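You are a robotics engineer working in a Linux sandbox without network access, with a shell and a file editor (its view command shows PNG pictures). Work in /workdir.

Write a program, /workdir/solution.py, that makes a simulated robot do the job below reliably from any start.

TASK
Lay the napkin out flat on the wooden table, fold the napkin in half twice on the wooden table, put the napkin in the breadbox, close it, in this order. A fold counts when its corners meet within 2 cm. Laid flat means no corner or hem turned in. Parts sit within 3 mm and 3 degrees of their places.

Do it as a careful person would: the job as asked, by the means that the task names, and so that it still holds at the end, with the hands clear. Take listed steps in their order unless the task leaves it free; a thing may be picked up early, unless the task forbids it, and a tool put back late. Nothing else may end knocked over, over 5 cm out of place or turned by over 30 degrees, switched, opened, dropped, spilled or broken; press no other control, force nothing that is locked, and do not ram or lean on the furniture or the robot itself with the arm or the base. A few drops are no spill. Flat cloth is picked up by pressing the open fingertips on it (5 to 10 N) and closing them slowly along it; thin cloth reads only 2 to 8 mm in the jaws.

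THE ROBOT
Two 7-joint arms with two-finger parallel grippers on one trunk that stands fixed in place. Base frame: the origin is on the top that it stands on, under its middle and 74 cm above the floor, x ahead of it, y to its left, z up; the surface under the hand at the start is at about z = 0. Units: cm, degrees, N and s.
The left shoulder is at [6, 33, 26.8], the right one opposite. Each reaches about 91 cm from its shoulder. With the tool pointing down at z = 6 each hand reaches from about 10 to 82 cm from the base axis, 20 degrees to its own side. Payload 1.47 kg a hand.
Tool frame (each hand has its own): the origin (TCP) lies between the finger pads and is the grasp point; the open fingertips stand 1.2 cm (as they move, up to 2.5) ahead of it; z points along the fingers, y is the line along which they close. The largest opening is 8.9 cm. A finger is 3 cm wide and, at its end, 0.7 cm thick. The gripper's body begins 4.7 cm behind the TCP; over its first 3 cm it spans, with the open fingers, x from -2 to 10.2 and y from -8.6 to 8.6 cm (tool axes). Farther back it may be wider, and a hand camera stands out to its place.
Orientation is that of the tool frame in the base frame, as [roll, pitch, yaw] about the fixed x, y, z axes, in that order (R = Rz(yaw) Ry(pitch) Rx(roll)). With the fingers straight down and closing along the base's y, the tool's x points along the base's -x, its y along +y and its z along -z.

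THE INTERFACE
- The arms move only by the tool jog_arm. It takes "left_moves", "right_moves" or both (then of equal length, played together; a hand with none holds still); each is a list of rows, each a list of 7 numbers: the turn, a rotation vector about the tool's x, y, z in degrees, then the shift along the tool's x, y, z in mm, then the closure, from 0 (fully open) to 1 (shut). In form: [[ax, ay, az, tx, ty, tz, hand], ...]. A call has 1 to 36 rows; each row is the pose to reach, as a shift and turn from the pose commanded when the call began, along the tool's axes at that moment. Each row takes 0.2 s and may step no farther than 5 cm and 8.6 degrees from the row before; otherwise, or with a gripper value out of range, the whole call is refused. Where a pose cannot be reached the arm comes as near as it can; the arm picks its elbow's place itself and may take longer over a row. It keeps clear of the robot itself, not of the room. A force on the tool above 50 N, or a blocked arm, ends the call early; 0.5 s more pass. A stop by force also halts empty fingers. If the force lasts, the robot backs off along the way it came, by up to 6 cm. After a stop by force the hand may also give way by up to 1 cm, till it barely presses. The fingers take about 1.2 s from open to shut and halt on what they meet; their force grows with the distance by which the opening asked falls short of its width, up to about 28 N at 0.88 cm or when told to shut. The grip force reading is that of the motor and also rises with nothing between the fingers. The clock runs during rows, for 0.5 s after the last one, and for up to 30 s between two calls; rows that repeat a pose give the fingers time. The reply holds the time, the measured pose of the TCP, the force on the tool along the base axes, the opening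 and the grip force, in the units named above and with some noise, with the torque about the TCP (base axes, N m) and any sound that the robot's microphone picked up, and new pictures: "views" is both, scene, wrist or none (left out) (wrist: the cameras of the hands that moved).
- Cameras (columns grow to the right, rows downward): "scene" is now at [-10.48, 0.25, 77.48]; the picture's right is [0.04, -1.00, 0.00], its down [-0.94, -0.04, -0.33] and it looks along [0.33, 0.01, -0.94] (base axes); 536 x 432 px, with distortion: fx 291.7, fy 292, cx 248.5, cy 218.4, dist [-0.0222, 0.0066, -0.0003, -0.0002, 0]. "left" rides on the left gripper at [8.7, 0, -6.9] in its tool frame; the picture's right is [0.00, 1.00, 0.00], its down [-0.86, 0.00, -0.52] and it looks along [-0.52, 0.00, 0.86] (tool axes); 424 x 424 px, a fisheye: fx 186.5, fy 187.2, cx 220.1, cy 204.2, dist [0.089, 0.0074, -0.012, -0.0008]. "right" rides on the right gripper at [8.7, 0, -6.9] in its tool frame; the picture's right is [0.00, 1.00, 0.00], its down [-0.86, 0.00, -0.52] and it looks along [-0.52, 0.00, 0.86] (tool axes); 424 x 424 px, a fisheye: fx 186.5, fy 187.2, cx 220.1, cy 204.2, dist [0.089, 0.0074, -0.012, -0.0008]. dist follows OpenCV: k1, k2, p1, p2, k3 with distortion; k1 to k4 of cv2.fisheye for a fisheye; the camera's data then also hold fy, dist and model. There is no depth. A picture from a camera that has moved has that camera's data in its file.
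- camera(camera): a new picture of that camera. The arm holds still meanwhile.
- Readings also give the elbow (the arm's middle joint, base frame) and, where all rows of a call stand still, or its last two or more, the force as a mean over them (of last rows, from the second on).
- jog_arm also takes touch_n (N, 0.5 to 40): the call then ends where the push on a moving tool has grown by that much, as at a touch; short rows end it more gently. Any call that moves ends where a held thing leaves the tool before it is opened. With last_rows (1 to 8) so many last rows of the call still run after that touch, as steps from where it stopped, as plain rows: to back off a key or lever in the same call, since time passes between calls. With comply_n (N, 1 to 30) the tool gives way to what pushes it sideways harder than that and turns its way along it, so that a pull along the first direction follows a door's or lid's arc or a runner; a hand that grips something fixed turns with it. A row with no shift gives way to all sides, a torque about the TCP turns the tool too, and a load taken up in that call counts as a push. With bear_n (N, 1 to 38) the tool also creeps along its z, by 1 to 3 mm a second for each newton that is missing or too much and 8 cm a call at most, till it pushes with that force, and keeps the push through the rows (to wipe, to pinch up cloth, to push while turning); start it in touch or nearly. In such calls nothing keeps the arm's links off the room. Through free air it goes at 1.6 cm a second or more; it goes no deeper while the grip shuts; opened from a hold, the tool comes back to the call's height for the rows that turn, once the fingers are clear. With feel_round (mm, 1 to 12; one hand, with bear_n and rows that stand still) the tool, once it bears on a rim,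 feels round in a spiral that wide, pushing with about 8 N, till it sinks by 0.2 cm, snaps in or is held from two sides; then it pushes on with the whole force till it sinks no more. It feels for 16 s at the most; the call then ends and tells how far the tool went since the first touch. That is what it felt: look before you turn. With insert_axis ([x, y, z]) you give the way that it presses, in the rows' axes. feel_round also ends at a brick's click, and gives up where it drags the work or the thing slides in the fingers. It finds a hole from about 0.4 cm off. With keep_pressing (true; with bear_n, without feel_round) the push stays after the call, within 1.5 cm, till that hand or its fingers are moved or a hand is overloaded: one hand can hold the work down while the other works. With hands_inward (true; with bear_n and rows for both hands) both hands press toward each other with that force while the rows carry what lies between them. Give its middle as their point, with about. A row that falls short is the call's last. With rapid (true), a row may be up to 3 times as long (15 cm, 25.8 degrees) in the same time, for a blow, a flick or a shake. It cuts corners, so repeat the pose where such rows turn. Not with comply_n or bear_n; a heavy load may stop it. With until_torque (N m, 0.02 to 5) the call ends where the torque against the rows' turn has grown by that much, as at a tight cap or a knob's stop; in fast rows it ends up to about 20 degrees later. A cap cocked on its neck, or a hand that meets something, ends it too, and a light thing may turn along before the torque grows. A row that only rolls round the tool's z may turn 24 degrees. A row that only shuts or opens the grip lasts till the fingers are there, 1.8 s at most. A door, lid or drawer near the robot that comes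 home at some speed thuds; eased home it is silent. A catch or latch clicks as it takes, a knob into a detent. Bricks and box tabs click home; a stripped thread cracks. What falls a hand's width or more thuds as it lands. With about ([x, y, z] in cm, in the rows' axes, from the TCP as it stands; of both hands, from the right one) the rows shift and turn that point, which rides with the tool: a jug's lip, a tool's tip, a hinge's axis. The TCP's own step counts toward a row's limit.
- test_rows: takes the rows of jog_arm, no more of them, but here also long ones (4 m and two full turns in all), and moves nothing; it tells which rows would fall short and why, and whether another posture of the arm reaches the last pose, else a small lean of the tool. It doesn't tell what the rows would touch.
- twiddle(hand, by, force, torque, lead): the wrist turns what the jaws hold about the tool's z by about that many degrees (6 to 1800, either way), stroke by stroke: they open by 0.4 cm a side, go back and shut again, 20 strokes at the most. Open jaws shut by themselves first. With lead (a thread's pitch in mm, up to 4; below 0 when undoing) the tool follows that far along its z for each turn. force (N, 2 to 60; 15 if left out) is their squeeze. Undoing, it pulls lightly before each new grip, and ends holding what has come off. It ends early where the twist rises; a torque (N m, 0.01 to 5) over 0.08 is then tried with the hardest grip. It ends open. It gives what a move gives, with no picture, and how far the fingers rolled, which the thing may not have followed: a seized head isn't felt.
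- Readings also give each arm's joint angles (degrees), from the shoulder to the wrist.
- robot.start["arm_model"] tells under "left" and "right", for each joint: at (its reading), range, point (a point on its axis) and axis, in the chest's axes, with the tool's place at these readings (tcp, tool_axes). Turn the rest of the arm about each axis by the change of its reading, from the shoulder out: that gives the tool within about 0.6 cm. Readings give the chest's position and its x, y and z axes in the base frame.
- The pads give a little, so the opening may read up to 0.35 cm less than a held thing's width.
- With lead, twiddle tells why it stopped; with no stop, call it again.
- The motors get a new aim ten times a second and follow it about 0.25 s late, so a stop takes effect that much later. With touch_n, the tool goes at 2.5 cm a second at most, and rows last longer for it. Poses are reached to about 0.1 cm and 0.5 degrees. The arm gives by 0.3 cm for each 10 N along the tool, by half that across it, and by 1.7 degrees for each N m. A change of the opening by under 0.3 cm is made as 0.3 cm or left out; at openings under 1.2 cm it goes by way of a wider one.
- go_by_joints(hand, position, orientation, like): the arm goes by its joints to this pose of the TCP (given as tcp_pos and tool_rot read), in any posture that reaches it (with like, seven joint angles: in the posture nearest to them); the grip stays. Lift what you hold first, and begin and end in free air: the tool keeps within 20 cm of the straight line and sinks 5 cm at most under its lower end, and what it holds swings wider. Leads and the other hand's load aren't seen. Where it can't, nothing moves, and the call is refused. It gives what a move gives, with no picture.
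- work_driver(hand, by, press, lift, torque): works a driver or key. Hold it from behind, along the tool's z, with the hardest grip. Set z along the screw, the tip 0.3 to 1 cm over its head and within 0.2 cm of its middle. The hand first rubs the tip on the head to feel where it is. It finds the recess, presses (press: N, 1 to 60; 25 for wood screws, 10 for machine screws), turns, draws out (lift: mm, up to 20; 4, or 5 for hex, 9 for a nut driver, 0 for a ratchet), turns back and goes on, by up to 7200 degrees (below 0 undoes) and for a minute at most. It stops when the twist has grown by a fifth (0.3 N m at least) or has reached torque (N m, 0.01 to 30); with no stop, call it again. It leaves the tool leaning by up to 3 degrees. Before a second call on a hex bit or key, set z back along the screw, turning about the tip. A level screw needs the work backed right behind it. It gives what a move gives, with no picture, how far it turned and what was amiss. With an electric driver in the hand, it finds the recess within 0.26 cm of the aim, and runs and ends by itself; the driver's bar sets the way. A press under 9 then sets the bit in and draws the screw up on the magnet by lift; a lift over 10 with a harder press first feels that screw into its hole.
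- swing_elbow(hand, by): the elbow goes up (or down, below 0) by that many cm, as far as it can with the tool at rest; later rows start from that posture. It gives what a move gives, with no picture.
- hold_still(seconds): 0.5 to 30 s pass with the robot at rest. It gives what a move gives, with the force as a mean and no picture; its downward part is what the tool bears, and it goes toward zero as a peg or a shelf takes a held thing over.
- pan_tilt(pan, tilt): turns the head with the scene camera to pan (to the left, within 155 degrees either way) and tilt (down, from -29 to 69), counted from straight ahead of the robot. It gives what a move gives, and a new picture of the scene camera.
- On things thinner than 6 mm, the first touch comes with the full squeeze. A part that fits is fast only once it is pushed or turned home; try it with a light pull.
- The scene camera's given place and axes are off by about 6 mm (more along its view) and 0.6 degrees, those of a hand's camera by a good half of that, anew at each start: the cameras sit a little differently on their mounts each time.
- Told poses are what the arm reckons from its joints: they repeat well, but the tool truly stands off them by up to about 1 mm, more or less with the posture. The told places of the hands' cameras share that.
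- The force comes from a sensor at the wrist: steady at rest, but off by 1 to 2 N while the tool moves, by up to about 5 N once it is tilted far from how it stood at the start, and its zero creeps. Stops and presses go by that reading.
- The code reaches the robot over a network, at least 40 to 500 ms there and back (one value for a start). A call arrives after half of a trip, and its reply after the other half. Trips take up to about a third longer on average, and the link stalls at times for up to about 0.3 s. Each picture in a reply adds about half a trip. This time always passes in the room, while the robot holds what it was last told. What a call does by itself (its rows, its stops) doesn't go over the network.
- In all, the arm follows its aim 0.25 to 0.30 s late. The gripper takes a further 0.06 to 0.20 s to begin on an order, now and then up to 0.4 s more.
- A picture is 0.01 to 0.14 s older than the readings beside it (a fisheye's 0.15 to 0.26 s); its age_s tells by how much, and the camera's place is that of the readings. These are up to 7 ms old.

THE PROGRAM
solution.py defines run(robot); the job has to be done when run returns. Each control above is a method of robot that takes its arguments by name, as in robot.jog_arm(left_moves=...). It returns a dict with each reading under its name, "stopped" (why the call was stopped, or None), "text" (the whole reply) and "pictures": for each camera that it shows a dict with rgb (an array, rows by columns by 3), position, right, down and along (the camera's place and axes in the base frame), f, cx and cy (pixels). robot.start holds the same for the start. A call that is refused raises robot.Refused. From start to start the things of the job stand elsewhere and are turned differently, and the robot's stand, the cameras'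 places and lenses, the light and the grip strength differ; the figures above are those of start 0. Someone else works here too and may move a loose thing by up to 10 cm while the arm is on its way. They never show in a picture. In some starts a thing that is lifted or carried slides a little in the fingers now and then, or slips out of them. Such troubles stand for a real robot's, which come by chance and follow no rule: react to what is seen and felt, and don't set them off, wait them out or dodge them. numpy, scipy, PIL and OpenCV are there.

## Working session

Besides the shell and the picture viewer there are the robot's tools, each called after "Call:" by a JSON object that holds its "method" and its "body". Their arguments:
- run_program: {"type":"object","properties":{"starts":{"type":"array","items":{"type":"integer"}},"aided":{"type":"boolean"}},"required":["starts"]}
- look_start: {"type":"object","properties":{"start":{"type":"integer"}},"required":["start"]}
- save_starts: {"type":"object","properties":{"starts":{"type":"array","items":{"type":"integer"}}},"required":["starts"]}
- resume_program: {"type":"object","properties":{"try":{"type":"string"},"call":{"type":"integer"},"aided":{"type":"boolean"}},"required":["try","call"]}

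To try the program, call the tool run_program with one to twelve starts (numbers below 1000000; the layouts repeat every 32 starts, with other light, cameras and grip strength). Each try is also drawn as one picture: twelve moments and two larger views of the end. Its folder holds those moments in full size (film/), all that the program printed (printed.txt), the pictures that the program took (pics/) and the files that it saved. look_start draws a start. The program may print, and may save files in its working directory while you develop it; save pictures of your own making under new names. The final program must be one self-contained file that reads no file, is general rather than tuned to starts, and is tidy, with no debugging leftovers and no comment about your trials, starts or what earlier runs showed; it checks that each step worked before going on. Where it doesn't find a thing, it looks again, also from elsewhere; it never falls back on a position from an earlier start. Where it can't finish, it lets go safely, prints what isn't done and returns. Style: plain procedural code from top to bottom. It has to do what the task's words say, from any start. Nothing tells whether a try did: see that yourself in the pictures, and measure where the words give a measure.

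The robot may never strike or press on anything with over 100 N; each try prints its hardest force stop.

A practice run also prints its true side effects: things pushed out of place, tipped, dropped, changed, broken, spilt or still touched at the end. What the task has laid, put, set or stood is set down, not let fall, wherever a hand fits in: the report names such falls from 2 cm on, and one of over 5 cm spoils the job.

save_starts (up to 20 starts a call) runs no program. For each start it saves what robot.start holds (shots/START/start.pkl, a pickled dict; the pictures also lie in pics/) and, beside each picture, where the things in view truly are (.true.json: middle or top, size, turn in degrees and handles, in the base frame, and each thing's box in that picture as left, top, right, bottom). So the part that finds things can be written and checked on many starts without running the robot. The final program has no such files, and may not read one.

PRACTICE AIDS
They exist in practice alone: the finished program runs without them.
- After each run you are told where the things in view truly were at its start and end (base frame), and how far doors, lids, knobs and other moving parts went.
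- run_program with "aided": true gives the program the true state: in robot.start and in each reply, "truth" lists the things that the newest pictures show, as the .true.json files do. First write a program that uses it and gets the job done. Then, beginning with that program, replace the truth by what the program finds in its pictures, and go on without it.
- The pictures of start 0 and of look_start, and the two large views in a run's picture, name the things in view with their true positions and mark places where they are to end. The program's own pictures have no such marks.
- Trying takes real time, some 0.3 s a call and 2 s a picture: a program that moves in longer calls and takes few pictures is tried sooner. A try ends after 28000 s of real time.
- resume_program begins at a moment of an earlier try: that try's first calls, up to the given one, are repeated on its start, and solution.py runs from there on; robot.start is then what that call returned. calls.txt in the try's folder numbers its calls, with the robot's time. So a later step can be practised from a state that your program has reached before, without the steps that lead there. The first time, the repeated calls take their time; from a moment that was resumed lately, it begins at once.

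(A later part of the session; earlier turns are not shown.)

```bash
cd /workdir/dev; cat main.py
```

```text
CLOTH = 33.6
BITE = 4.4


class Trouble(Exception):
    pass


def at(q, z):
    return np.r_[q[:2], z, q[3:]]


def off(q, xy, dz=0.0):
    return q + np.r_[xy, dz, 0, 0, 0]


def width(h):
    return S["last"][h + "_grip_width"]


def picture(h, tag):
    pic = corrected(note(S["robot"].camera(camera=h))["pictures"][h], S["mount"][h])
    keep(pic, tag)
    return pic


def go(h, pose, grip=None):
    """Through free air to the pose; by the joints if the elbow has wandered or the turn is long."""
    joints = S["last"][h + "_joint angles"]
    if abs(joints[2]) > 40 or abs(joints[4]) > 50 or abs(twist(h, pose, pose[3]) - twist(h, S[h], S[h][3])) > 150:
        swing(h, pose)
    grips = None if grip is None else {h: grip}
    if move({h: [pose, pose]}, 4.5, 8.3, curved=True, grips=grips)["stopped"] or np.linalg.norm(S[h][:3] - pose[:3]) > 1.5:
        swing(h, pose)
        move({h: pose}, grips=grips)


def rise(z=14):
    """Lifts the low hands; the right one first comes out from under the left arm."""
    if S["right"][1] > 26:
        move({"right": at(off(S["right"], [3, 22 - S["right"][1]]), max(S["right"][2], 8))})
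    low = {h: at(S[h], z) for h in HANDS if S[h][2] < z - 3}
    if low:
        move(low)


def park_right():
    pose = P([32, S["box"][1] - 4], 20, -45)
    if np.abs(S["right"] - pose).max() > 1.5:
        go("right", pose, 0)


def zone():
    """The free stretch of table between the box and the lid."""
    half = lambda q: SIDE / 2 * np.abs(unit(q[2])).sum()
    return S["box"][1] + half(S["box"]), S["lid"][1] - half(S["lid"])


def update_things(view):
    for name, top in (("box", RIM), ("lid", PLATE)):
        if np.linalg.norm(view["eye"][:2] - S[name][:2]) < 48:
            score, place = find_square(view, top, S[name])
            if score > 0.27:
                if np.linalg.norm(place[:2] - S[name][:2]) > 2:
                    log("   MOVED", name, S[name].round(1), place.round(1), round(score, 2))
                S[name] = place


def look(tag, xy=None, z=27, cam=0):
    rise()
    park_right()
    go("left", P([37, zone()[0] + 20] if xy is None else xy, z, cam), 0)
    view = top_view(picture("left", tag), 0.4)
    show(tag); nap()
    return view


def survey_table():
    S["mount"] = {}
    move({"left": shifted("left", dz=0.2), "right": P([36, -16], 28, 150)}, grips={"left": 0, "right": 0})
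    swing("right", P([34, -26], 24, -20))
    swing("left", P([40, 2], 30, 0))
    for h in HANDS:
        pic = snap(h, "mount")
        error, quality = mount_error(pic)
        log("mount", h, error.round(2), round(quality, 2))
        S["mount"][h] = error if quality > 0.25 else np.zeros(3)
    for y in (2, 50, 25, 65, -15):
        go("left", P([40, y], 30, 0))
        view = top_view(picture("left", "zone"), 0)
        for near in ([40, y - 16], [40, y + 6]):
            place = find_square(view, 3, find_square(view, 3, near)[1])[1]
            name = "lid" if find_knob(view, place, 7)[0] > 0.3 else "box"
            score, place = find_square(view, PLATE if name == "lid" else RIM, place)
            log("  square", name, round(score, 2), place.round(1))
            if score > 0.35 and name not in S:
                S[name] = place
        if "edge" not in S and far_edge(view, y - 20, y + 20):
            S["edge"] = far_edge(view, y - 20, y + 20) - 0.8
        if cloth_mask(view).any():
            S["seen"] = outline(cloth_mask(view)).mean(0)
        if all(k in S for k in ("box", "lid", "edge")):
            log("  table", S["box"], S["lid"], S["edge"]); lid_truth()
            return True
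    return False


def over(xy):
    """Where the left hand best looks down on a place from."""
    out = np.asarray(xy) - BASE["left"]
    if xy[1] > 42 and xy[0] < 28:
        return BASE["left"] + unit(min(angle(out), 85) - 5) * max(31, np.linalg.norm(out)), 22, min(angle(out), 85) + 65
    return np.array([np.clip(xy[0], 36, 45), max(xy[1], -20)]), 27, 0


def find_napkin(tag):
    """The rim of the napkin, from a view that shows as much of it as can be had."""
    best = None
    for place in (S.pop("seen", None), None, np.array([12.0, 58.0]), np.array([34.0, -10.0]), np.array([40.0, 55.0])):
        for _ in range(2):
            view = look(tag, *(() if place is None else over(place)))
            update_things(view)
            mask = cloth_mask(view)
            if mask.sum() * RES**2 < 25:
                break
            rim = survey(view, mask)
            if best is None or rim["seen"].mean() > best["seen"].mean():
                best = rim
            if rim["seen"].mean() > 0.93:
                return rim
            place = (rim["rim"].min(0) + rim["rim"].max(0)) / 2
        if best is not None:
            return best
    raise Trouble("the napkin is not in sight")


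def surface(xy):
    """Height of what lies under a fingertip here, or None where a finger can't press."""
    for name, inner, top in (("box", SIDE / 2 - 3, 0.6), ("lid", SIDE / 2 + 1, PLATE)):
        d = np.abs(np.array([unit(S[name][2]), unit(S[name][2] + 90)]) @ (xy - S[name][:2])).max()
        if d < inner:
            return None if name == "lid" and d < 5 else top
        if name == "box" and d < SIDE / 2 + 2:
            return None
    return None if xy[0] > S["edge"] + 0.3 else 0.0


def can_pinch(h, xy, out):
    heights = [surface(xy), surface(xy + 5.2 * unit(out))]
    clear = np.linalg.norm(xy) > 14 and (np.linalg.norm(xy - BASE["right"]) > 20 if h == "left" else xy[1] < 28)
    return None not in heights and heights[0] == heights[1] and 22 < np.linalg.norm(xy - BASE[h]) < 78 and clear


def hold(h, xy, z, cam):
    """Like air, within the wrist's range; the right hand leans clear of the left arm where it passes under it."""
    roll = twist(h, S[h], S[h][3]) + wrap(twist(h, xy, cam) - twist(h, S[h], S[h][3]))
    pose = air(h, xy, z, angle(xy - BASE[h]) + np.clip(roll, -166, 166))
    if h == "right" and xy[0] < 36:
        pose[5] = min(pose[5], -np.clip(xy[1] - 26, 0, 10))
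    return pose


def reach_down(spots, opening):
    """Brings each hand just over its spot, given with its camera's bearing; it leans only so that both fingertips stay level."""
    poses, close = {}, len(spots) == 2 and np.linalg.norm(spots["left"][0] - spots["right"][0]) < 16
    for h, (xy, cam) in spots.items():
        out = xy - BASE[h]
        lean = air(h, xy, 3, cam)[4:] + out / np.linalg.norm(out) * 2 * max(0, 26 - np.linalg.norm(out))
        share = lean @ unit(cam) / (np.linalg.norm(lean) + 1e-9)
        poses[h] = P(xy, (surface(xy) or 0) + 3.2, cam, unit(cam) * (np.linalg.norm(lean) * share / max(share**2, 0.4) + 8 * (close and h == "left")))
    rise(11)
    for h in HANDS:
        if h in poses:
            go(h, at(poses[h], 11), closure(opening))
    move({h: at(q, 7.5) for h, q in poses.items()})
    move(poses, 1.0, touch_n=10)
    if any(np.linalg.norm(S[h][:3] - q[:3]) > 1.2 for h, q in poses.items()):
        show("short", *poses)
        raise Trouble("a hand could not get down to the napkin")


def pinch(bites, opening=BITE + 0.9, force=7):
    """bites: for each hand, where its inner finger presses, the bearing to its outer finger, and its camera's bearing."""
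    reach_down({h: (xy + unit(out) * opening / 2, cam) for h, (xy, out, cam) in bites.items()}, opening)
    widths = [opening] * 4 + list(np.linspace(opening, 0, 7)[1:]) + [0]
    play({h: [off(S[h], -unit(bites[h][1]) * (opening - w) * 0.45) + [0, 0, 0, 0.3 * (i % 2), 0, 0] for i, w in enumerate(widths)] for h in bites},
         grips={h: [closure(w) for w in widths] for h in bites}, bear_n=force)
    show("pinch", *bites)
    if any(width(h) < 0.1 for h in bites):
        raise Trouble("a pinch came up empty")


def carry(goals, step=4.0, **kw):
    r = move(goals, step, **kw)
    if (r["stopped"] and "touch_n" not in kw) or any(width(h) < 0.1 for h in goals):
        show("lost", *goals)
        raise Trouble("the napkin was lost or a hand was stopped")


def let_go(hands, opening=3.0):
    play({h: [S[h]] for h in hands}, grips={h: closure(opening) for h in hands})


def unpinch(outs, opening, force=4):
    """The pinch in reverse: presses the fingertips down and draws the ridge flat."""
    widths = [0] * 4 + list(np.linspace(0, opening, 8)[1:]) + [opening]
    play({h: [off(S[h], unit(outs[h]) * w * 0.47) for w in widths] for h in outs}, grips={h: [closure(w) for w in widths] for h in outs}, bear_n=force)
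    move({h: shifted(h, dz=5) for h in outs}, step=2.5)


def stroke(outs):
    """Pins the cloth with one finger and strokes it flat with the other."""
    widths = [0.4] * 5 + list(np.linspace(0.4, 6.4, 8)[1:]) + [6.4]
    play({h: [off(S[h], unit(outs[h]) * (w - 0.4) * 0.5) for w in widths] for h in outs}, grips={h: [closure(w) for w in widths] for h in outs}, bear_n=3)
    move({h: shifted(h, dz=5) for h in outs}, step=2.5)
    if S.get("peek"):
        picture("right", "s"); picture("left", "s"); nap()


def smooth(outs):
    """Lets go of the corners and strokes them flat."""
    let_go(outs)
    q = {h: S[h].copy() for h in outs}
    for h in outs:
        q[h][4:] -= unit(outs[h]) * (q[h][4:] @ unit(outs[h]) + S.get("tip", 0))
    move({h: shifted(h, dz=3) for h in outs}, step=2.5)
    if S.get("peek"):
        picture("right", "r"); picture("left", "r"); nap()
    move({h: [off(q[h], -unit(outs[h]) * 2.5, 2.5), off(q[h], -unit(outs[h]) * 2.5, 0.2)] for h in outs}, step=1.5, grips={h: closure(0.4) for h in outs})
    stroke(outs)


def recover():
    """Sets down whatever is still held and opens the hands."""
    held = [h for h in HANDS if S["grip"][h] > 0.97 and width(h) > 0.1]
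    if any(S[h][2] > 7 for h in held):
        if len(held) == 2:
            let_go(["right"])
            held = ["left"]
        h, middle = held[0], np.array([38, zone()[0] + 14])
        other = "left" if h == "right" else "right"
        let_go([other])
        move({other: shifted(other, dy=6 if h == "right" else -6, dz=max(0, 14 - S[other][2]))})
        go(other, P([40, zone()[0] + 50] if h == "right" else [32, S["box"][1] - 4], 24, 0))
        move({h: [air(h, middle, max(S[h][2], 36), S[h][3]), air(h, middle + [4, 10], 5, S[h][3])]}, curved=True)
    let_go(HANDS)


def cam_for(h, xy, out, ends=()):
    """Of the two camera bearings that close along out, the one that twists the wrist least, here and at the ends of the carry."""
    def cost(cam):
        first = twist(h, xy, cam)
        return max([abs(first)] + [abs(first + turn - angle(p - BASE[h]) + angle(xy - BASE[h])) for p, turn in ends])
    return min((out + 90, out - 90), key=cost)


def drape(xy, out):
    """Hangs the napkin from one point and trails it across the table, so that its lowest corner lies free."""
    h, (y0, y1) = "left", zone()
    pinch({h: (xy, out, cam_for(h, xy, out))})
    end, way = np.array([S["edge"] - 5.5, min(y1 - 5, y0 + 41)]), unit(52)
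    start = end - 49 * way
    bearing, roll = angle(S[h][:2] - BASE[h]), twist(h, S[h], S[h][3])
    first, last = (-38, -38) if roll < 55 else (70, 142)
    up = BASE[h] + unit(bearing) * np.clip(np.linalg.norm(S[h][:2] - BASE[h]), 34, 45)
    carry({h: [at(S[h], 14), air(h, up, 50, bearing + roll), air(h, start + 4 * way, 52, first)]}, 4.5, curved=True)
    carry({h: [air(h, start + s * way, z, first + (last - first) * s / 49) for s, z in ((1, 47), (22, 29), (41, 10), (47, 4))]}, 3.5)
    let_go([h])
    S["used"] = [xy, end]


def abreast(mid, z, line, gap, cams):
    """Both hands on a line of this bearing from the right one to the left one."""
    return {h: hold(h, mid + side * unit(line) * gap / 2, z, cams[h]) + np.r_[0, 0, 0, 0, unit(cams[h]) * 9 * (gap < 16 and h == "left")] for h, side in (("left", 1), ("right", -1))}


def together(*stages):
    return {h: [s[h] for s in stages] for h in HANDS}


def span():
    """The middle between the hands, the bearing from the right one to the left one, and their distance."""
    d = S["left"][:2] - S["right"][:2]
    return S["right"][:2] + d / 2, angle(d), np.linalg.norm(d)


def spread(points, outs, side):
    """Takes the two ends of a hem, hangs the napkin from them and lays it out between the box and the lid. side: 1 if the cloth lies left of the line from right to left hand."""
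    y0 = zone()[0]
    line = angle(points["left"] - points["right"])
    x = min(S["edge"] - 6.3, 51)
    turns = {h: -line + {"left": 45, "right": 135}[h] - (outs[h] - line) % 180 for h in HANDS}
    ends = {"left": np.array([x, y0 + 35]), "right": np.array([x - 27.5, y0 + 35])}
    cams = {h: cam_for(h, points[h], outs[h], [(ends[h], turns[h]), (ends[h] - [0, 33], turns[h] / 2 - line / 2)]) for h in HANDS}
    pinch({h: (points[h], outs[h], cams[h]) for h in HANDS})
    cam_at = lambda t, u: {h: cams[h] - line * t + (turns[h] + line) * u for h in HANDS}
    mid, _, gap = span()
    gap, hang = gap - 0.3, np.array([x - 13.7, y0 + 2])
    first = np.clip(mid + 10 * unit(line + 90 * side), [32, y0 + 6], [44, y0 + 24])
    carry(together(abreast(mid, 7, line, gap, cams), abreast(first, 22, line, gap, cam_at(0, 0.3)),
                   abreast((first + hang) / 2, 35, line / 2, gap, cam_at(0.5, 0.5)), abreast(hang, 38, 0, gap, cam_at(1, 0.7))), 3.5)
    if gap < 27.2:
        carry(abreast(hang, 38, 0, 28.2, cam_at(1, 0.7)), 0.5, touch_n=2.5)
        gap = span()[2] - 0.2
        show("taut", *HANDS)
    stages = ((0.5, 35.5, 0.7), (3, 32.5, 0.8), (8, 30, 0.8), (19, 20, 1), (30, 9, 1), (34, 5.2, 1), (35.3, 3.4, 1), (35.3, 3.4, 1))
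    carry(together(*[abreast(np.array([x - gap / 2, y0 + y]), z, 0, gap, cam_at(1, u)) for y, z, u in stages]), 3)
    show("down", *HANDS)
    smooth({"right": 135, "left": 45})


def corner_near(rim, guess, out, span=7.0):
    """Where the two edges that leave a corner meet, or None if they aren't seen."""
    normals, levels = [], []
    for side in (1, -1):
        t, n = unit(out + 180 + 45 * side), unit(out - 45 * side)
        s, d = (rim - guess) @ t, (rim - guess) @ n
        near = (s > 2.5) & (s < span) & (np.abs(d) < np.minimum(s - 0.5, 3.5))
        if near.sum() < 10:
            return None
        normals.append(n)
        levels.append(guess @ n + np.median(d[near]))
    return np.linalg.solve(normals, levels)


def rectangle(rim):
    """The corners of a roughly oblong rim by their bearings, its yaw, its four sides, and how far each corner's tip falls short."""
    if len(rim) < 100:
        raise Trouble("the napkin is not in sight")
    box = cv2.boxPoints(cv2.minAreaRect(rim.astype(np.float32))).astype(float)
    yaw = wrap(angle(box[1] - box[0]), 90)
    corners, short = {}, {}
    for out in (45, 135, -135, -45):
        c = box[np.argmax(box @ unit(out + yaw))]
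        for _ in range(2):
            better = corner_near(rim, c, out + yaw, 9)
            c = c if better is None else better
        corners[out], short[out] = c, c @ unit(out + yaw) - (rim @ unit(out + yaw)).max()
    c = np.array(list(corners.values()))
    sides = np.linalg.norm(c - np.roll(c, -1, 0), axis=1)
    area = cv2.contourArea(rim.astype(np.float32))
    dent = max(cv2.pointPolygonTest(c.astype(np.float32), tuple(map(float, p)), True) for p in rim[::3])
    log("   rect", {k: v.round(1).tolist() for k, v in corners.items()}, "yaw", round(yaw), "sides", sides.round(1), "short", np.round(list(short.values()), 1), "area", round(area), "dent", round(dent, 1))
    return {"corners": corners, "yaw": yaw, "sides": sides, "short": short, "area": area, "dent": dent}


def lies_open(r):
    return r["sides"].min() > CLOTH - 0.9 and r["area"] > 0.975 * CLOTH**2


def lies_well(r):
    """Whether the hands can get at it for the first fold."""
    c = r["corners"]
    return abs(r["yaw"]) < 12 and 3 < c[-45][1] - zone()[0] < 14 and max(c[45][0], c[-45][0]) < S["edge"] + 0.5 and c[-135][0] > 14


def best_hem(sv):
    """The best whole hem on the rim that the two hands can take: their points, bearings and the cloth's side."""
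    o, n = sv["rim"], len(sv["rim"])
    ends = [t["i"] for t in tips(sv, 35)]
    best = (0, None)
    for i in ends:
        for j in ends:
            run = np.arange(i, i + (j - i) % n) % n
            length, chord = 0.2 * len(run), np.linalg.norm(o[j] - o[i])
            if not 26 < length < 38 or chord < max(0.85 * length, 25.5) or chord > 35:
                continue
            share = sv["hem"][run[10:-10]].mean()
            score = share - 0.04 * abs(chord - 32.3) + min(sv["bend"][i], 80) / 400 + min(sv["bend"][j], 80) / 400
            grips = []
            for k, way in ((i, 1), (j, -1)):
                along = angle(o[(k + 35 * way) % n] - o[(k + 5 * way) % n])
                opening = np.clip(180 - sv["bend"][k], 50, 90)
                out = along + 180 + way * opening / 2
                grips.append((o[k] - unit(out) * BITE, out))
            log("   hem?", o[i].round(1), o[j].round(1), round(chord, 1), round(share, 2), round(score, 2))
            for (right, left), side in ((grips, 1), (grips[::-1], -1)):
                line = angle(left[0] - right[0])
                cost = 0.001 * abs(line)
                if share > 0.6 and -30 < line < 150 and can_pinch("right", *right) and can_pinch("left", *left) and score - cost > best[0]:
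                    best = (score - cost, ({"right": right[0], "left": left[0]}, {"right": right[1], "left": left[1]}, side))
    return best[1]


def best_tip(sv):
    """The point to hang the napkin from: a corner if one shows, else whatever stands out farthest."""
    o = sv["rim"]
    centre = o.mean(0)
    options = [(t["at"], t["out"], min(t["bend"], 100) / 10 + 0.5 * np.minimum(t["runs"], 12).sum()) for t in tips(sv, 40)]
    options += [(o[i], sv["heading"][i] - 90, -10) for i in range(0, len(o), 10)]
    options += [(p + unit(out) * BITE, out, -30) for p in (centre + o[::20]) / 2 for out in (0, 90)]
    options = [(p - unit(out) * BITE, out, score + 0.5 * np.linalg.norm(p - centre) - 2 * max(0, 27 - np.linalg.norm(p - BASE["left"])) - 12 * sum(np.linalg.norm(p - q) < 6 for q in S["used"])) for p, out, score in options]
    options = [t for t in options if can_pinch("left", t[0], t[1])]
    if not options:
        raise Trouble("no part of the napkin can be reached")
    return max(options, key=lambda t: t[2])[:2]


def press_out(r, curled):
    """Strokes curled corners of the open napkin flat."""
    picks = {"right": -135, "left": -45 if -45 in curled else 45}
    outs = {h: out + r["yaw"] for h, out in picks.items() if out in curled}
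    spots = {h: r["corners"][picks[h]] - unit(outs[h]) * (r["short"][picks[h]] + 4) for h in outs}
    reach_down({h: (spots[h], cam_for(h, spots[h], outs[h])) for h in outs}, 0.4)
    stroke(outs)


def lay_flat():
    """Works the napkin open until it lies flat, and gives its rectangle."""
    last, before = None, 0
    while S["rounds"] > 0:
        S["rounds"] -= 1
        try:
            if np.diff(zone())[0] < 43.5:
                push_lid_aside()
            sv = find_napkin("u%02d" % (ROUNDS - S["rounds"]))
            r = rectangle(sv["rim"])
            curled = [out for out, short in r["short"].items() if short > 1.15]
            if lies_open(r) and lies_well(r) and not curled and r["dent"] < 1.2:
                return r
            hem = best_hem(sv)
            if lies_open(r) and lies_well(r) and curled and 135 not in curled and last != "press":
                log("-> press", curled)
                last = "press"
                press_out(r, curled)
            elif hem and (last != "spread" or r["area"] > min(before + 60, 1000)):
                log("-> spread", hem)
                last, before = "spread", r["area"]
                spread(*hem)
            else:
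                xy, out = best_tip(sv)
                log("-> drape", xy.round(1), round(out))
                last, S["used"] = "drape", [xy]
                drape(xy, out)
        except Trouble as e:
            log("   TROUBLE:", e)
            recover()
    raise Trouble("the napkin would not lie flat")


def find_again(tag, targets, outs):
    """The corners near these places, as the hands' cameras see them now."""
    found = {}
    for h in HANDS:
        view = top_view(picture(h, tag + "m"), 0.3)
        rim = outline(cloth_mask(view))
        if len(rim):
            rim = rim[sample(cv2.erode(view["ok"].astype(np.uint8), disc(0.4)), rim) > 0.5]
        found[h] = corner_near(rim, targets[h], outs[h], 6.5)
        for _ in range(2):
            found[h] = None if found[h] is None else corner_near(rim, found[h], outs[h], 6.5)
        log("   target", h, targets[h].round(1), None if found[h] is None else found[h].round(1))
    moved = [found[h] - targets[h] for h in HANDS if found[h] is not None]
    nap()
    return {h: targets[h] + (np.mean(moved, 0) if moved else 0) if found[h] is None else found[h] for h in HANDS}


def take_side(r, way, skew, bite=BITE):
    """Pinches the two corners on the side that faces this way, each askew by so much. Gives the bearings from each pinch to its corner, were the napkin square to the table."""
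    signs = {"left": -1, "right": 1} if way == 180 else {"left": 1, "right": -1}
    outs = {h: way + s * skew for h, s in signs.items()}
    cams = {h: outs[h] + (90 if way == -90 else 90 * s) + r["yaw"] for h, s in signs.items()}
    pinch({h: (r["corners"][wrap(way + 45 * s)] - unit(outs[h] + r["yaw"]) * bite, outs[h] + r["yaw"], cams[h]) for h, s in signs.items()}, bite + 0.8)
    return outs


def fold(tag, r, way, skew, hem):
    """Hangs the napkin from one side, lays its lower half down backwards from the place hem, and brings the upper half forward onto it."""
    outs = take_side(r, way, skew)
    picture("left", tag + "p"); nap()
    (mid, line, gap), ahead = span(), unit(way)
    cams = {h: S[h][3] for h in HANDS}
    square = {h: cams[h] - r["yaw"] for h in HANDS}
    stage = lambda back, z: abreast(hem - back * ahead, z, way + 90, gap, square)
    carry(together(abreast(mid - 2 * ahead, 10, line, gap, cams), abreast(mid - 5 * ahead, 26, line, gap, cams), stage(-3, 36), stage(-5, 36), stage(-5, 36), stage(-5, 36)), 2.5)
    show("hang", *HANDS); picture("left", tag + "h"); nap()
    carry(together(*[stage(*p) for p in ((-4.5, 34), (-2, 32), (2, 30.5), (8, 28.5), (15, 21.5), (22, 14.5), (22, 14.5))]), 2)
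    show("back", *HANDS)
    corners = {"left": way + 45, "right": way - 45}
    half = gap / 2 + (BITE - 0.3) * unit(skew)[1]
    targets = find_again(tag, {"left": hem + half * unit(way + 90), "right": hem - half * unit(way + 90)}, corners)

    def end(back, z):
        p = {h: targets[h] - unit(outs[h]) * (BITE - 0.3) for h in HANDS}
        turn = wrap(angle(p["left"] - p["right"]) - way - 90)
        return abreast((p["left"] + p["right"]) / 2 - unit(way + turn) * back, z, way + 90 + turn, gap, {h: square[h] + turn for h in HANDS})

    carry(together(end(12, 15), end(5, 9), end(5, 9)), 2)
    targets = find_again(tag, targets, corners)
    carry(together(end(1, 5.2), end(0, 3.5), end(0, 3.5)), 2)
    show("down", *HANDS); picture("right", tag + "d"); picture("left", tag + "d"); nap()
    smooth({h: outs[h] + S[h][3] - square[h] for h in HANDS})
    return rectangle(outline(cloth_mask(look(tag + "end", [max(36, (hem - 12 * ahead)[0]), (hem - 8 * ahead)[1]], 22 if way else 18))))


def fold_once(r):
    return fold("A", r, -90, 45, np.array([S["edge"] - 21, zone()[0] + 9]))


def fold_again(r):
    return fold("B", r, 0, 28, np.array([S["edge"] - 5.5, zone()[0] + 16]))


def stow(r, bite=4.8, skew=28):
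    outs = take_side(r, 180, skew, bite)
    picture("right", "Cp"); picture("left", "Cp"); nap()
    (mid, line, gap), box, turn = span(), S["box"][:2], S["box"][2]
    cams = {h: S[h][3] for h in HANDS}
    turned = {h: cams[h] + turn - r["yaw"] for h in HANDS}
    stage = lambda s, z: abreast(box + s * unit(turn), z, 90 + turn, gap, turned)
    carry(together(abreast(mid + [1, 0], 8, line, gap, cams), abreast(mid + [7, 0], 18, line, gap, cams), abreast(mid + [9, -3], 24, line, gap, cams), stage(8.5, 24)), 2.2)
    picture("right", "Ch"); picture("left", "Ch"); nap()
    carry(together(*[stage(s, z) for s, z in ((9, 19), (7, 15.8), (3, 13), (-2.5, 7), (-5, 4.4))]), 2.0)
    show("down", *HANDS)
    picture("right", "Cd"); picture("left", "Cd"); nap()
    smooth({h: outs[h] + turn for h in HANDS})
    move({h: shifted(h, dz=8) for h in HANDS}, 2.5)
    go("right", P([36, box[1] - 28], 24, -45), 0)
    go("left", P(box - [4, 0], 19, 0), 0)
    pic = picture("left", "stowed"); nap()
    return rectangle(outline(cloth_mask(top_view(pic, 1.0))))


def measure(name, z):
    """The top of the box or lid as fit_square gives it, seen from straight above."""
    for _ in range(3):
        spot = S[name][:2] - [4, 0]
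        go("left", P(spot, z + 14, 0), 0)
        pic = picture("left", name)
        score, place = find_square(top_view(pic, 0), z, S[name])
        fit = fit_square(pic, place[:2], place[2], z) if score > 0.25 else None
        log("   measure", name, round(score, 2), place.round(1), None if fit is None else fit.round(2)); lid_truth()
        if score > 0.25:
            S[name] = place if fit is None else fit[:3]
        if fit is not None and np.linalg.norm(fit[:2] - [4, 0] - spot) < 2.5:
            return fit
    raise Trouble(f"the {name} can't be made out")


def take_lid():
    """Grips the lid's knob, and gives the height of the lid's underside."""
    fit = measure("lid", S.get("lid z", PLATE))
    pose = P(fit[:2] - KNOB * np.radians(fit[4:]) / 2, fit[3] + KNOB - 0.2, fit[2])
    move({"left": at(pose, pose[2] + 4.5)}, grips={"left": closure(6.5)})
    if move({"left": pose}, 1.0, touch_n=5)["stopped"]:
        raise Trouble("the hand met something over the lid")
    play({"left": [S["left"]] * 2}, grips={"left": 1})
    show("knob", "left")
    if not 2.6 < width("left") < 3.7:
        raise Trouble("the knob was missed")
    return fit[3] - PLATE


def push_lid_aside():
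    rise()
    park_right()
    take_lid()
    shift = np.array([0, 47 - np.diff(zone())[0]])
    move({"left": [off(S["left"], [0, 0], 0.5), off(S["left"], shift, 0.5), off(S["left"], shift)]}, 2)
    let_go(["left"], 6.5)
    S["lid"][:2] += shift
    rise()
    measure("lid", PLATE)


def close_box():
    box = measure("box", RIM)
    take_lid()
    h, low = "left", S["left"][2]
    above = P(box[:2], low + RIM + 0.8, box[2])
    beside = off(at(above, low + 0.8), [0, SIDE + 2.5])
    carry({h: [at(S[h], low + 0.8), beside, at(beside, above[2]), above, above]}, 3)
    for _ in range(3):
        fit = fit_square(picture(h, "held"), S[h][:2], S[h][3], S[h][2] - low + PLATE)
        log("   held", None if fit is None else fit.round(2), S[h].round(2)); lid_truth()
        if fit is None:
            break
        miss = box[:3] - fit[:3]
        if np.linalg.norm(miss[:2]) < 0.06 and abs(miss[2]) < 0.4:
            break
        goal = S[h] + [miss[0], miss[1], 0, miss[2], 0, 0]
        carry({h: [goal, goal]})
    move({h: at(S[h], low + RIM - 1.2)}, 0.3, touch_n=3)
    show("touch", h); picture(h, "touch"); lid_truth()
    q = S[h]
    play({h: [q + [0.2 * unit(a)[0], 0.2 * unit(a)[1], 0, 0.6 * unit(2 * a)[1], 0, 0] for a in range(0, 720, 45)] + [q]}, bear_n=4)
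    show("wiggled", h); picture(h, "touch"); lid_truth()
    let_go([h], 6.5)
    move({h: shifted(h, dz=6)})
    S["lid"] = box[:3].copy()
    lid = measure("lid", RIM + 0.6)
    log("   seat", (lid - box).round(2))


ROUNDS = 10


def run(robot):
    begin(robot)
    S["rounds"], S["used"], S["peek"] = 7, [], True
    if not survey_table():
        print("not found")
        return
    try:
        r = fold_once(lay_flat())
        r = fold_again(r)
        k = np.array(S["truth"]["napkin"]["own_corners"])
        if np.linalg.norm(k[:, None] - k, axis=2).max() < 4.5:
            stow(r)
    except Trouble as e:
        log("   TROUBLE:", e)
        recover()
        look("last")
```

```bash
cd /workdir/dev; cat vis.py vbox.py
```

```text
RES = 0.2
X0, X1, Y0, Y1 = -24.0, 72.0, -50.0, 100.0
GX, GY = np.meshgrid(np.arange(X1, X0, -RES), np.arange(Y1, Y0, -RES), indexing="ij")


def project(pic, pts):
    d = np.asarray(pts, float) - pic["position"]
    x, y, z = d @ pic["right"], d @ pic["down"], d @ pic["along"]
    k = pic["dist"]
    if pic["model"] == "fisheye":
        r = np.hypot(x, y) + 1e-9
        th = np.arctan2(r, z)
        s = th * (1 + k[0] * th**2 + k[1] * th**4 + k[2] * th**6 + k[3] * th**8) / r
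        a, b, ok = x * s, y * s, th < 1.06
    else:
        zz = np.maximum(z, 1e-3)
        x, y = x / zz, y / zz
        r2 = np.minimum(x * x + y * y, 4.0)
        s = 1 + k[0] * r2 + k[1] * r2**2 + k[4] * r2**3
        a = x * s + 2 * k[2] * x * y + k[3] * (r2 + 2 * x * x)
        b = y * s + k[2] * (r2 + 2 * y * y) + 2 * k[3] * x * y
        ok = z > 1
    u, v = pic["f"] * a + pic["cx"], pic["fy"] * b + pic["cy"]
    h, w = pic["rgb"].shape[:2]
    return u, v, ok & (u > 1) & (u < w - 2) & (v > 1) & (v < h - 2)


def to_xy(cols_rows):
    p = np.asarray(cols_rows, float)
    return np.stack([X1 - p[..., 1] * RES, Y1 - p[..., 0] * RES], -1)


def to_px(xy):
    p = np.asarray(xy, float)
    return np.stack([(Y1 - p[..., 1]) / RES, (X1 - p[..., 0]) / RES], -1)


def sample(img, xy):
    p = to_px(xy).astype(np.float32)
    q = p.reshape(-1, 1, 2) if p.ndim != 3 else p
    return cv2.remap(img.astype(np.float32), q[..., 0], q[..., 1], cv2.INTER_LINEAR).reshape(p.shape[:-1])


def disc(cm):
    n = 2 * int(round(cm / RES)) + 1
    return cv2.getStructuringElement(cv2.MORPH_ELLIPSE, (n, n))


def own_hand(pic):
    """Pixels of a hand camera that show its own fingers or housing."""
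    g = cv2.GaussianBlur(pic["rgb"].max(2).astype(np.float32), (0, 0), 0.8)
    hide = np.zeros(g.shape, np.uint8)
    if pic["model"] == "fisheye":
        hide[215:] = g[215:] < 0.36 * np.percentile(g[40:300, 100:330], 70)
        hide = cv2.dilate(cv2.morphologyEx(hide, cv2.MORPH_OPEN, np.ones((5, 5), np.uint8)), np.ones((5, 5), np.uint8))
        hide[322:] = 1
    return hide


def top_view(pic, z=0.15):
    u, v, ok = project(pic, np.stack([GX, GY, np.full_like(GX, z)], -1))
    u, v = u.astype(np.float32), v.astype(np.float32)
    ok &= cv2.remap(own_hand(pic), u, v, cv2.INTER_NEAREST) == 0
    src = pic["rgb"].astype(np.float32)
    rgb = cv2.GaussianBlur(cv2.remap(cv2.GaussianBlur(src, (0, 0), 0.5), u, v, cv2.INTER_LINEAR), (0, 0), 0.7)
    log = np.log(rgb + 2)
    red, yellow = log[..., 0] - log[..., 1], log[..., 1] - log[..., 2]
    on = ok & (GX > -10) & (GX < 52) & (GY > -45) & (GY < 80)
    bright = on & (log[..., 1] > np.percentile(log[..., 1][on], 30))
    wood = bright & (yellow > np.percentile(yellow[bright], 80) - 0.1)
    wood &= red < np.percentile(red[wood], 30) + 0.06
    return {"rgb": rgb, "ok": ok, "red": red - np.median(red[wood]), "yellow": yellow - np.median(yellow[wood]), "light": log[..., 1] - np.median(log[..., 1][wood]), "eye": np.array(pic["position"])}


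def cloth_mask(view):
    checks = (view["ok"] & (view["red"] > 0.36) & (view["yellow"] < -0.1 + 0.15 * view["red"])).astype(np.uint8)
    checks = cv2.morphologyEx(checks, cv2.MORPH_OPEN, np.ones((2, 2), np.uint8))
    if checks.sum() < 30:
        return np.zeros_like(checks)
    near = cv2.dilate(checks, disc(3.0)) > 0
    inner = (cv2.dilate(checks, disc(1.0)) > 0) & (cv2.erode(near.astype(np.uint8), disc(3.0)) > 0) | (checks > 0)
    cloth = np.median(view["yellow"][inner])
    wood = (view["ok"] & ~near & (view["yellow"] > cloth + 0.06) & (view["red"] < 0.09)).astype(np.float32)
    level = (cloth + (cv2.GaussianBlur(view["yellow"] * wood, (0, 0), 12)) / (cv2.GaussianBlur(wood, (0, 0), 12) + 1e-3)) / 2
    mask = (view["ok"] & near & ((view["yellow"] < level) & (GX < S.get("edge", X1) - 0.4) | (checks > 0))).astype(np.uint8)
    mask = cv2.morphologyEx(cv2.morphologyEx(mask, cv2.MORPH_CLOSE, disc(0.4)), cv2.MORPH_OPEN, np.ones((3, 3), np.uint8))
    n, labels = cv2.connectedComponents(mask)
    best = np.argmax(np.bincount(labels[checks > 0], minlength=n)[1:]) + 1
    rim = max(cv2.findContours((labels == best).astype(np.uint8), cv2.RETR_EXTERNAL, cv2.CHAIN_APPROX_NONE)[0], key=len)
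    return cv2.drawContours(np.zeros_like(mask), [rim], 0, 1, -1)


def outline(mask):
    """The mask's rim as points 0.2 cm apart, counterclockwise seen from above."""
    rims = cv2.findContours(mask, cv2.RETR_EXTERNAL, cv2.CHAIN_APPROX_NONE)[0]
    if not rims:
        return np.zeros((0, 2))
    p = to_xy(max(rims, key=len)[:, 0])
    if np.sum(p[:, 0] * np.roll(p[:, 1], -1) - p[:, 1] * np.roll(p[:, 0], -1)) < 0:
        p = p[::-1]
    p = (p + np.roll(p, 1, 0) + np.roll(p, -1, 0)) / 3
    p = np.vstack([p, p[:1]])
    s = np.r_[0, np.cumsum(np.linalg.norm(np.diff(p, axis=0), axis=1))]
    t = np.arange(0, s[-1], 0.2)
    return np.stack([np.interp(t, s, p[:, 0]), np.interp(t, s, p[:, 1])], -1)


CHECK = 2.8


def weave(view, mask, centres, spread=1.5):
    """Direction (modulo 90 degrees) and strength of the check pattern round each centre."""
    off = np.stack(np.meshgrid(*[np.arange(-3.2, 3.3, 0.4)] * 2), -1).reshape(-1, 2)
    pts = centres[:, None] + off
    w = sample(cv2.erode(mask, disc(0.2)), pts) * np.exp(-(off**2).sum(1) / (2 * spread**2))
    val = np.minimum(sample(view["red"], pts), 0.7)
    total = w.sum(1, keepdims=True) + 1e-6
    val = (val - (val * w).sum(1, keepdims=True) / total) * w / total
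    turns = np.arange(0, 180, 3.0)
    amp = np.abs(val @ np.exp(2j * np.pi / CHECK * off @ unit(turns)))
    both = np.sqrt(amp[:, :30] * amp[:, 30:]) + (amp[:, :30] + amp[:, 30:]) / 2
    return turns[both.argmax(1)], both.max(1)


def survey(view, mask):
    """The rim with, for each point, its heading, its bend, and whether it runs along the weave as a hem does."""
    o = outline(mask)
    ahead, behind = np.roll(o, -6, 0) - o, o - np.roll(o, 6, 0)
    heading = np.degrees(np.arctan2(*(ahead + behind).T[::-1]))
    ahead, behind = np.roll(o, -12, 0) - np.roll(o, -2, 0), np.roll(o, 2, 0) - np.roll(o, 12, 0)
    bend = wrap(np.degrees(np.arctan2(*ahead.T[::-1]) - np.arctan2(*behind.T[::-1])))
    grain, strength = weave(view, mask, o + 1.3 * unit(heading + 90).T)
    seen = sample(cv2.erode(view["ok"].astype(np.uint8), disc(0.6)), o) > 0.5
    skew = wrap(heading - grain, 90)
    return {"rim": o, "heading": heading, "bend": bend, "skew": skew, "strength": strength, "seen": seen, "hem": seen & (np.abs(skew) < 17) & (strength > 0.06)}


def hem_from(sv, i, way):
    """Index of the farthest rim point up to which a hem runs from the corner i."""
    n = len(sv["rim"])
    end, misses = i, 0
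    for k in range(6, min(190, n // 2)):
        j = (i + way * k) % n
        if sv["hem"][j]:
            end, misses = j, max(0, misses - 1)
        else:
            misses += 1
        if misses > 11 or (k > 12 and abs(sv["bend"][j]) > 50):
            break
    return end


def tips(sv, least=50):
    """Convex points of the rim, each with the two hems that leave it."""
    b, o = sv["bend"], sv["rim"]
    found = []
    for i in np.flatnonzero((b > least) & sv["seen"]):
        if b[i] < np.roll(b, 10 - i)[:21].max():
            continue
        ends = [hem_from(sv, i, way) for way in (1, -1)]
        found.append({"i": i, "at": o[i], "bend": b[i], "ends": ends, "runs": [float(np.linalg.norm(o[j] - o[i])) for j in ends],
                      "out": angle(o[i] - (o[(i + 12) % len(o)] + o[i - 12]) / 2)})
    return found


SIDE, RIM, PLATE, KNOB = 24.0, 5.0, 1.2, 3.0


def brown_mask(view):
    cloth = cv2.dilate(cloth_mask(view), disc(0.4)) > 0
    brown = view["ok"] & ~cloth & (view["red"] > 0.035) & (view["red"] - 0.2 * view["light"] > 0.13) & (view["light"] < -0.1)
    return brown.astype(np.float32), view["ok"] & ~cloth


def find_square(view, top, near):
    """Best place of a brown square block of this height, as (score, [x, y, yaw]); the view is one of the table's plane."""
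    tone = 4 * np.clip(view["red"], 0, 0.3) - 0.5 * np.clip(view["light"], -1.6, 0.3)
    tone[view["yellow"] + view["red"] < -0.2] = 0
    tone[~brown_mask(view)[1]] = np.nan
    eye = view["eye"]
    along = np.linspace(-11, 11, 12)

    def score(centres, yaw):
        total = 0
        for k in range(4):
            n, t = unit(yaw + 90 * k), unit(yaw + 90 * k + 90)
            p = centres[:, None] + n * SIDE / 2 + along[:, None] * t
            z = np.where((eye[:2] - centres) @ n > SIDE / 2, 0, top)[:, None, None]
            p = eye[:2] + (p - eye[:2]) * eye[2] / (eye[2] - z)
            total = total + np.nan_to_num(np.clip(sample(tone, p - 0.7 * n) - sample(tone, p + 0.7 * n), -0.3, 0.6), nan=0.1).mean(1) / 4
        return total

    best = (0.0, np.r_[near[:2], 0.0])
    for reach, step, turns in ((12, 1.0, np.arange(-45, 45, 5.0)), (1, 0.2, np.arange(-4, 4.1, 1))):
        grid = best[1][:2] + np.stack(np.meshgrid(*[np.arange(-reach, reach + 0.01, step)] * 2), -1).reshape(-1, 2)
        for yaw in best[1][2] + turns:
            s = score(grid, yaw)
            if s.max() > best[0]:
                best = (float(s.max()), np.r_[grid[s.argmax()], wrap(yaw, 90)])
    return best


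def find_knob(view, near=None, reach=14):
    """The grey spot with brown wood all round it, as (score, place)."""
    def ring(img, inner, outer):
        kernel = disc(outer).astype(np.float32)
        if inner:
            m = int(round((outer - inner) / RES))
            kernel[m:-m, m:-m] -= disc(inner)
        return cv2.filter2D(img.astype(np.float32), -1, kernel / kernel.sum())
    brown, seen = brown_mask(view)
    grey = np.where(view["ok"], np.clip(-(view["red"] + 0.5 * view["yellow"]) * 5 + 0.2, 0, 1), 0)
    around = ring(brown, 2.6, 6.0) / (ring(view["ok"], 2.6, 6.0) + 0.05)
    score = ring(grey, 0, 1.6) * np.clip((around - 0.45) / 0.3, 0, 1)
    if near is not None:
        score = score * (np.hypot(GX - near[0], GY - near[1]) < reach)
    i = np.unravel_index(score.argmax(), score.shape)
    w = grey * (np.hypot(GX - GX[i], GY - GY[i]) < 2.4) + 1e-12
    return float(score[i]), np.array([(GX * w).sum(), (GY * w).sum()]) / w.sum()


def far_edge(view, y0, y1):
    cols = (GY[0] > y0) & (GY[0] < y1)
    level = np.where(view["ok"] & (cloth_mask(view) == 0), view["yellow"] + view["red"], np.nan)[:, cols]
    drop = np.nan_to_num(np.clip(np.roll(level, -4, 0) - np.roll(level, 4, 0), -0.4, 0.4)).mean(1) * (GX[:, 0] > 40)
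    w = np.maximum(drop - 0.6 * drop.max(), 0) * (np.abs(GX[:, 0] - GX[drop.argmax(), 0]) < 2)
    return float(w @ GX[:, 0] / (w.sum() + 1e-9)) if drop.max() > 0.08 else None


def fit_square(pic, centre, yaw, z):
    """Fits a square's top to its edges in the picture: x, y, yaw, height and the slopes along x and y, or None."""
    logs = np.log(cv2.GaussianBlur(pic["rgb"].astype(np.float32), (0, 0), 0.7) + 2)
    tone = 3 * (logs[..., 0] - logs[..., 1]) - logs[..., 1]
    tone[cv2.dilate(own_hand(pic), np.ones((3, 3), np.uint8)) > 0] = np.nan
    eye = np.array(pic["position"])
    fit = np.array([*centre, yaw, z, 0.0, 0.0])
    for reach in (2.4, 1.2, 0.8, 0.8):
        d = np.linspace(-reach, reach, 49)
        rows, gaps, sides = [], [], []
        for k in range(4):
            n, t = unit(fit[2] + 90 * k), unit(fit[2] + 90 * k + 90)
            for s in np.linspace(-10.5, 10.5, 22):
                p = n * (SIDE / 2 + d[:, None, None]) + t * (s + np.linspace(-0.4, 0.4, 5)[:, None])
                u, v, ok = project(pic, np.dstack([p + fit[:2], fit[3] + p @ np.radians(fit[4:])]))
                line = np.where(ok, cv2.remap(tone, u.astype(np.float32), v.astype(np.float32), cv2.INTER_LINEAR), np.nan).mean(1)
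                lo, hi = np.flatnonzero(np.r_[True, np.isnan(line[:24])])[-1], 24 + np.flatnonzero(np.r_[np.isnan(line[24:]), True])[0]
                if lo > 19 or hi < 30:
                    continue
                rise = line[lo:hi] - line[hi - 3:hi].mean()
                inside = np.flatnonzero(rise > 0.45)
                if len(inside) < 3 or inside[-1] > len(rise) - 5:
                    continue
                j = inside[-1] + np.argmax(rise[inside[-1]:] < 0.3)
                edge = np.interp(0.3, rise[[j, j - 1]], d[lo:hi][[j, j - 1]])
                p = n * SIDE / 2 + t * s
                lever = n @ (p + fit[:2] - eye[:2]) / (eye[2] - fit[3])
                weight = 1 / (1 + max(lever, 0.5) ** 2)
                rows.append(weight * np.array([*n, -np.radians(s), lever, *(lever * np.radians(p))]))
                gaps.append(weight * edge)
                sides.append(k)
        if np.sum(np.bincount(sides, minlength=4) >= 5) < 3:
            return None
        rows, gaps, w = np.array(rows), np.array(gaps), np.ones(len(gaps))
        prior = np.diag([0, 0, 0, 0.05, 0.015, 0.015]) * (reach / 0.8) ** 2
        for _ in range(6):
            step = np.linalg.lstsq(np.vstack([rows * w[:, None], prior]), np.r_[gaps * w, prior @ (np.r_[fit[:3], z, 0, 0] - fit)], rcond=None)[0]
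            miss = np.abs(gaps - rows @ step)
            w = 1 / np.sqrt(1 + (miss / (2 * np.median(miss) + 0.005)) ** 2)
        fit = fit + step
    return fit if np.median(miss) < 0.05 else None


def mount_error(pic):
    """How far a hand camera truly sits from its told place (right, down, along), from the outlines of its own open fingertips."""
    edges = [((x, 4.44, 1.2), (0, -0.7, 0.7)) for x in np.linspace(-1.1, 1.0, 8)]
    edges += [((1.5, y, 1.2), (0.7, 0, 0.7)) for y in np.linspace(4.65, 4.95, 8)]
    edges += [((1.5, 5.14, z), (0.4, 0.9, 0)) for z in np.linspace(0.2, 0.9, 8)]
    at, out = (np.vstack([a, a * [1, -1, 1]]) for a in np.array(edges).transpose(1, 0, 2))
    tool = np.array([[0, 1, 0], [-0.856, 0, -0.517], [-0.517, 0, 0.856]])
    lens = {**pic, "position": np.zeros(3), "right": np.eye(3)[0], "down": np.eye(3)[1], "along": np.eye(3)[2]}
    grey = np.minimum(pic["rgb"].max(2), np.percentile(pic["rgb"].max(2)[230:270, 180:260], 30)).astype(np.float32)
    best = np.zeros(3)
    for reach, gap, blur in ((1.4, 0.2, 1.5), (0.3, 0.1, 1.0), (0.08, 0.1, 1.0)):
        img = cv2.GaussianBlur(grey, (0, 0), blur)
        grid = best + np.stack(np.meshgrid(*[np.linspace(-reach, reach, 15)] * 3), -1).reshape(-1, 3)
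        score = 0
        for side in (1, -1):
            u, v, _ = project(lens, (at + side * gap * out - [8.7, 0, -6.9]) @ tool.T - grid[:, None])
            score = score + side * cv2.remap(img, u.astype(np.float32), v.astype(np.float32), cv2.INTER_LINEAR).mean(1)
        best = grid[score.argmax()]
    return best - MOUNT_BIAS, score.max() / grey.max()


MOUNT_BIAS = np.array([0.02, -0.19, 0.42])


def corrected(pic, error):
    return {**pic, "position": np.array(pic["position"]) + error @ np.array([pic["right"], pic["down"], pic["along"]])}
```

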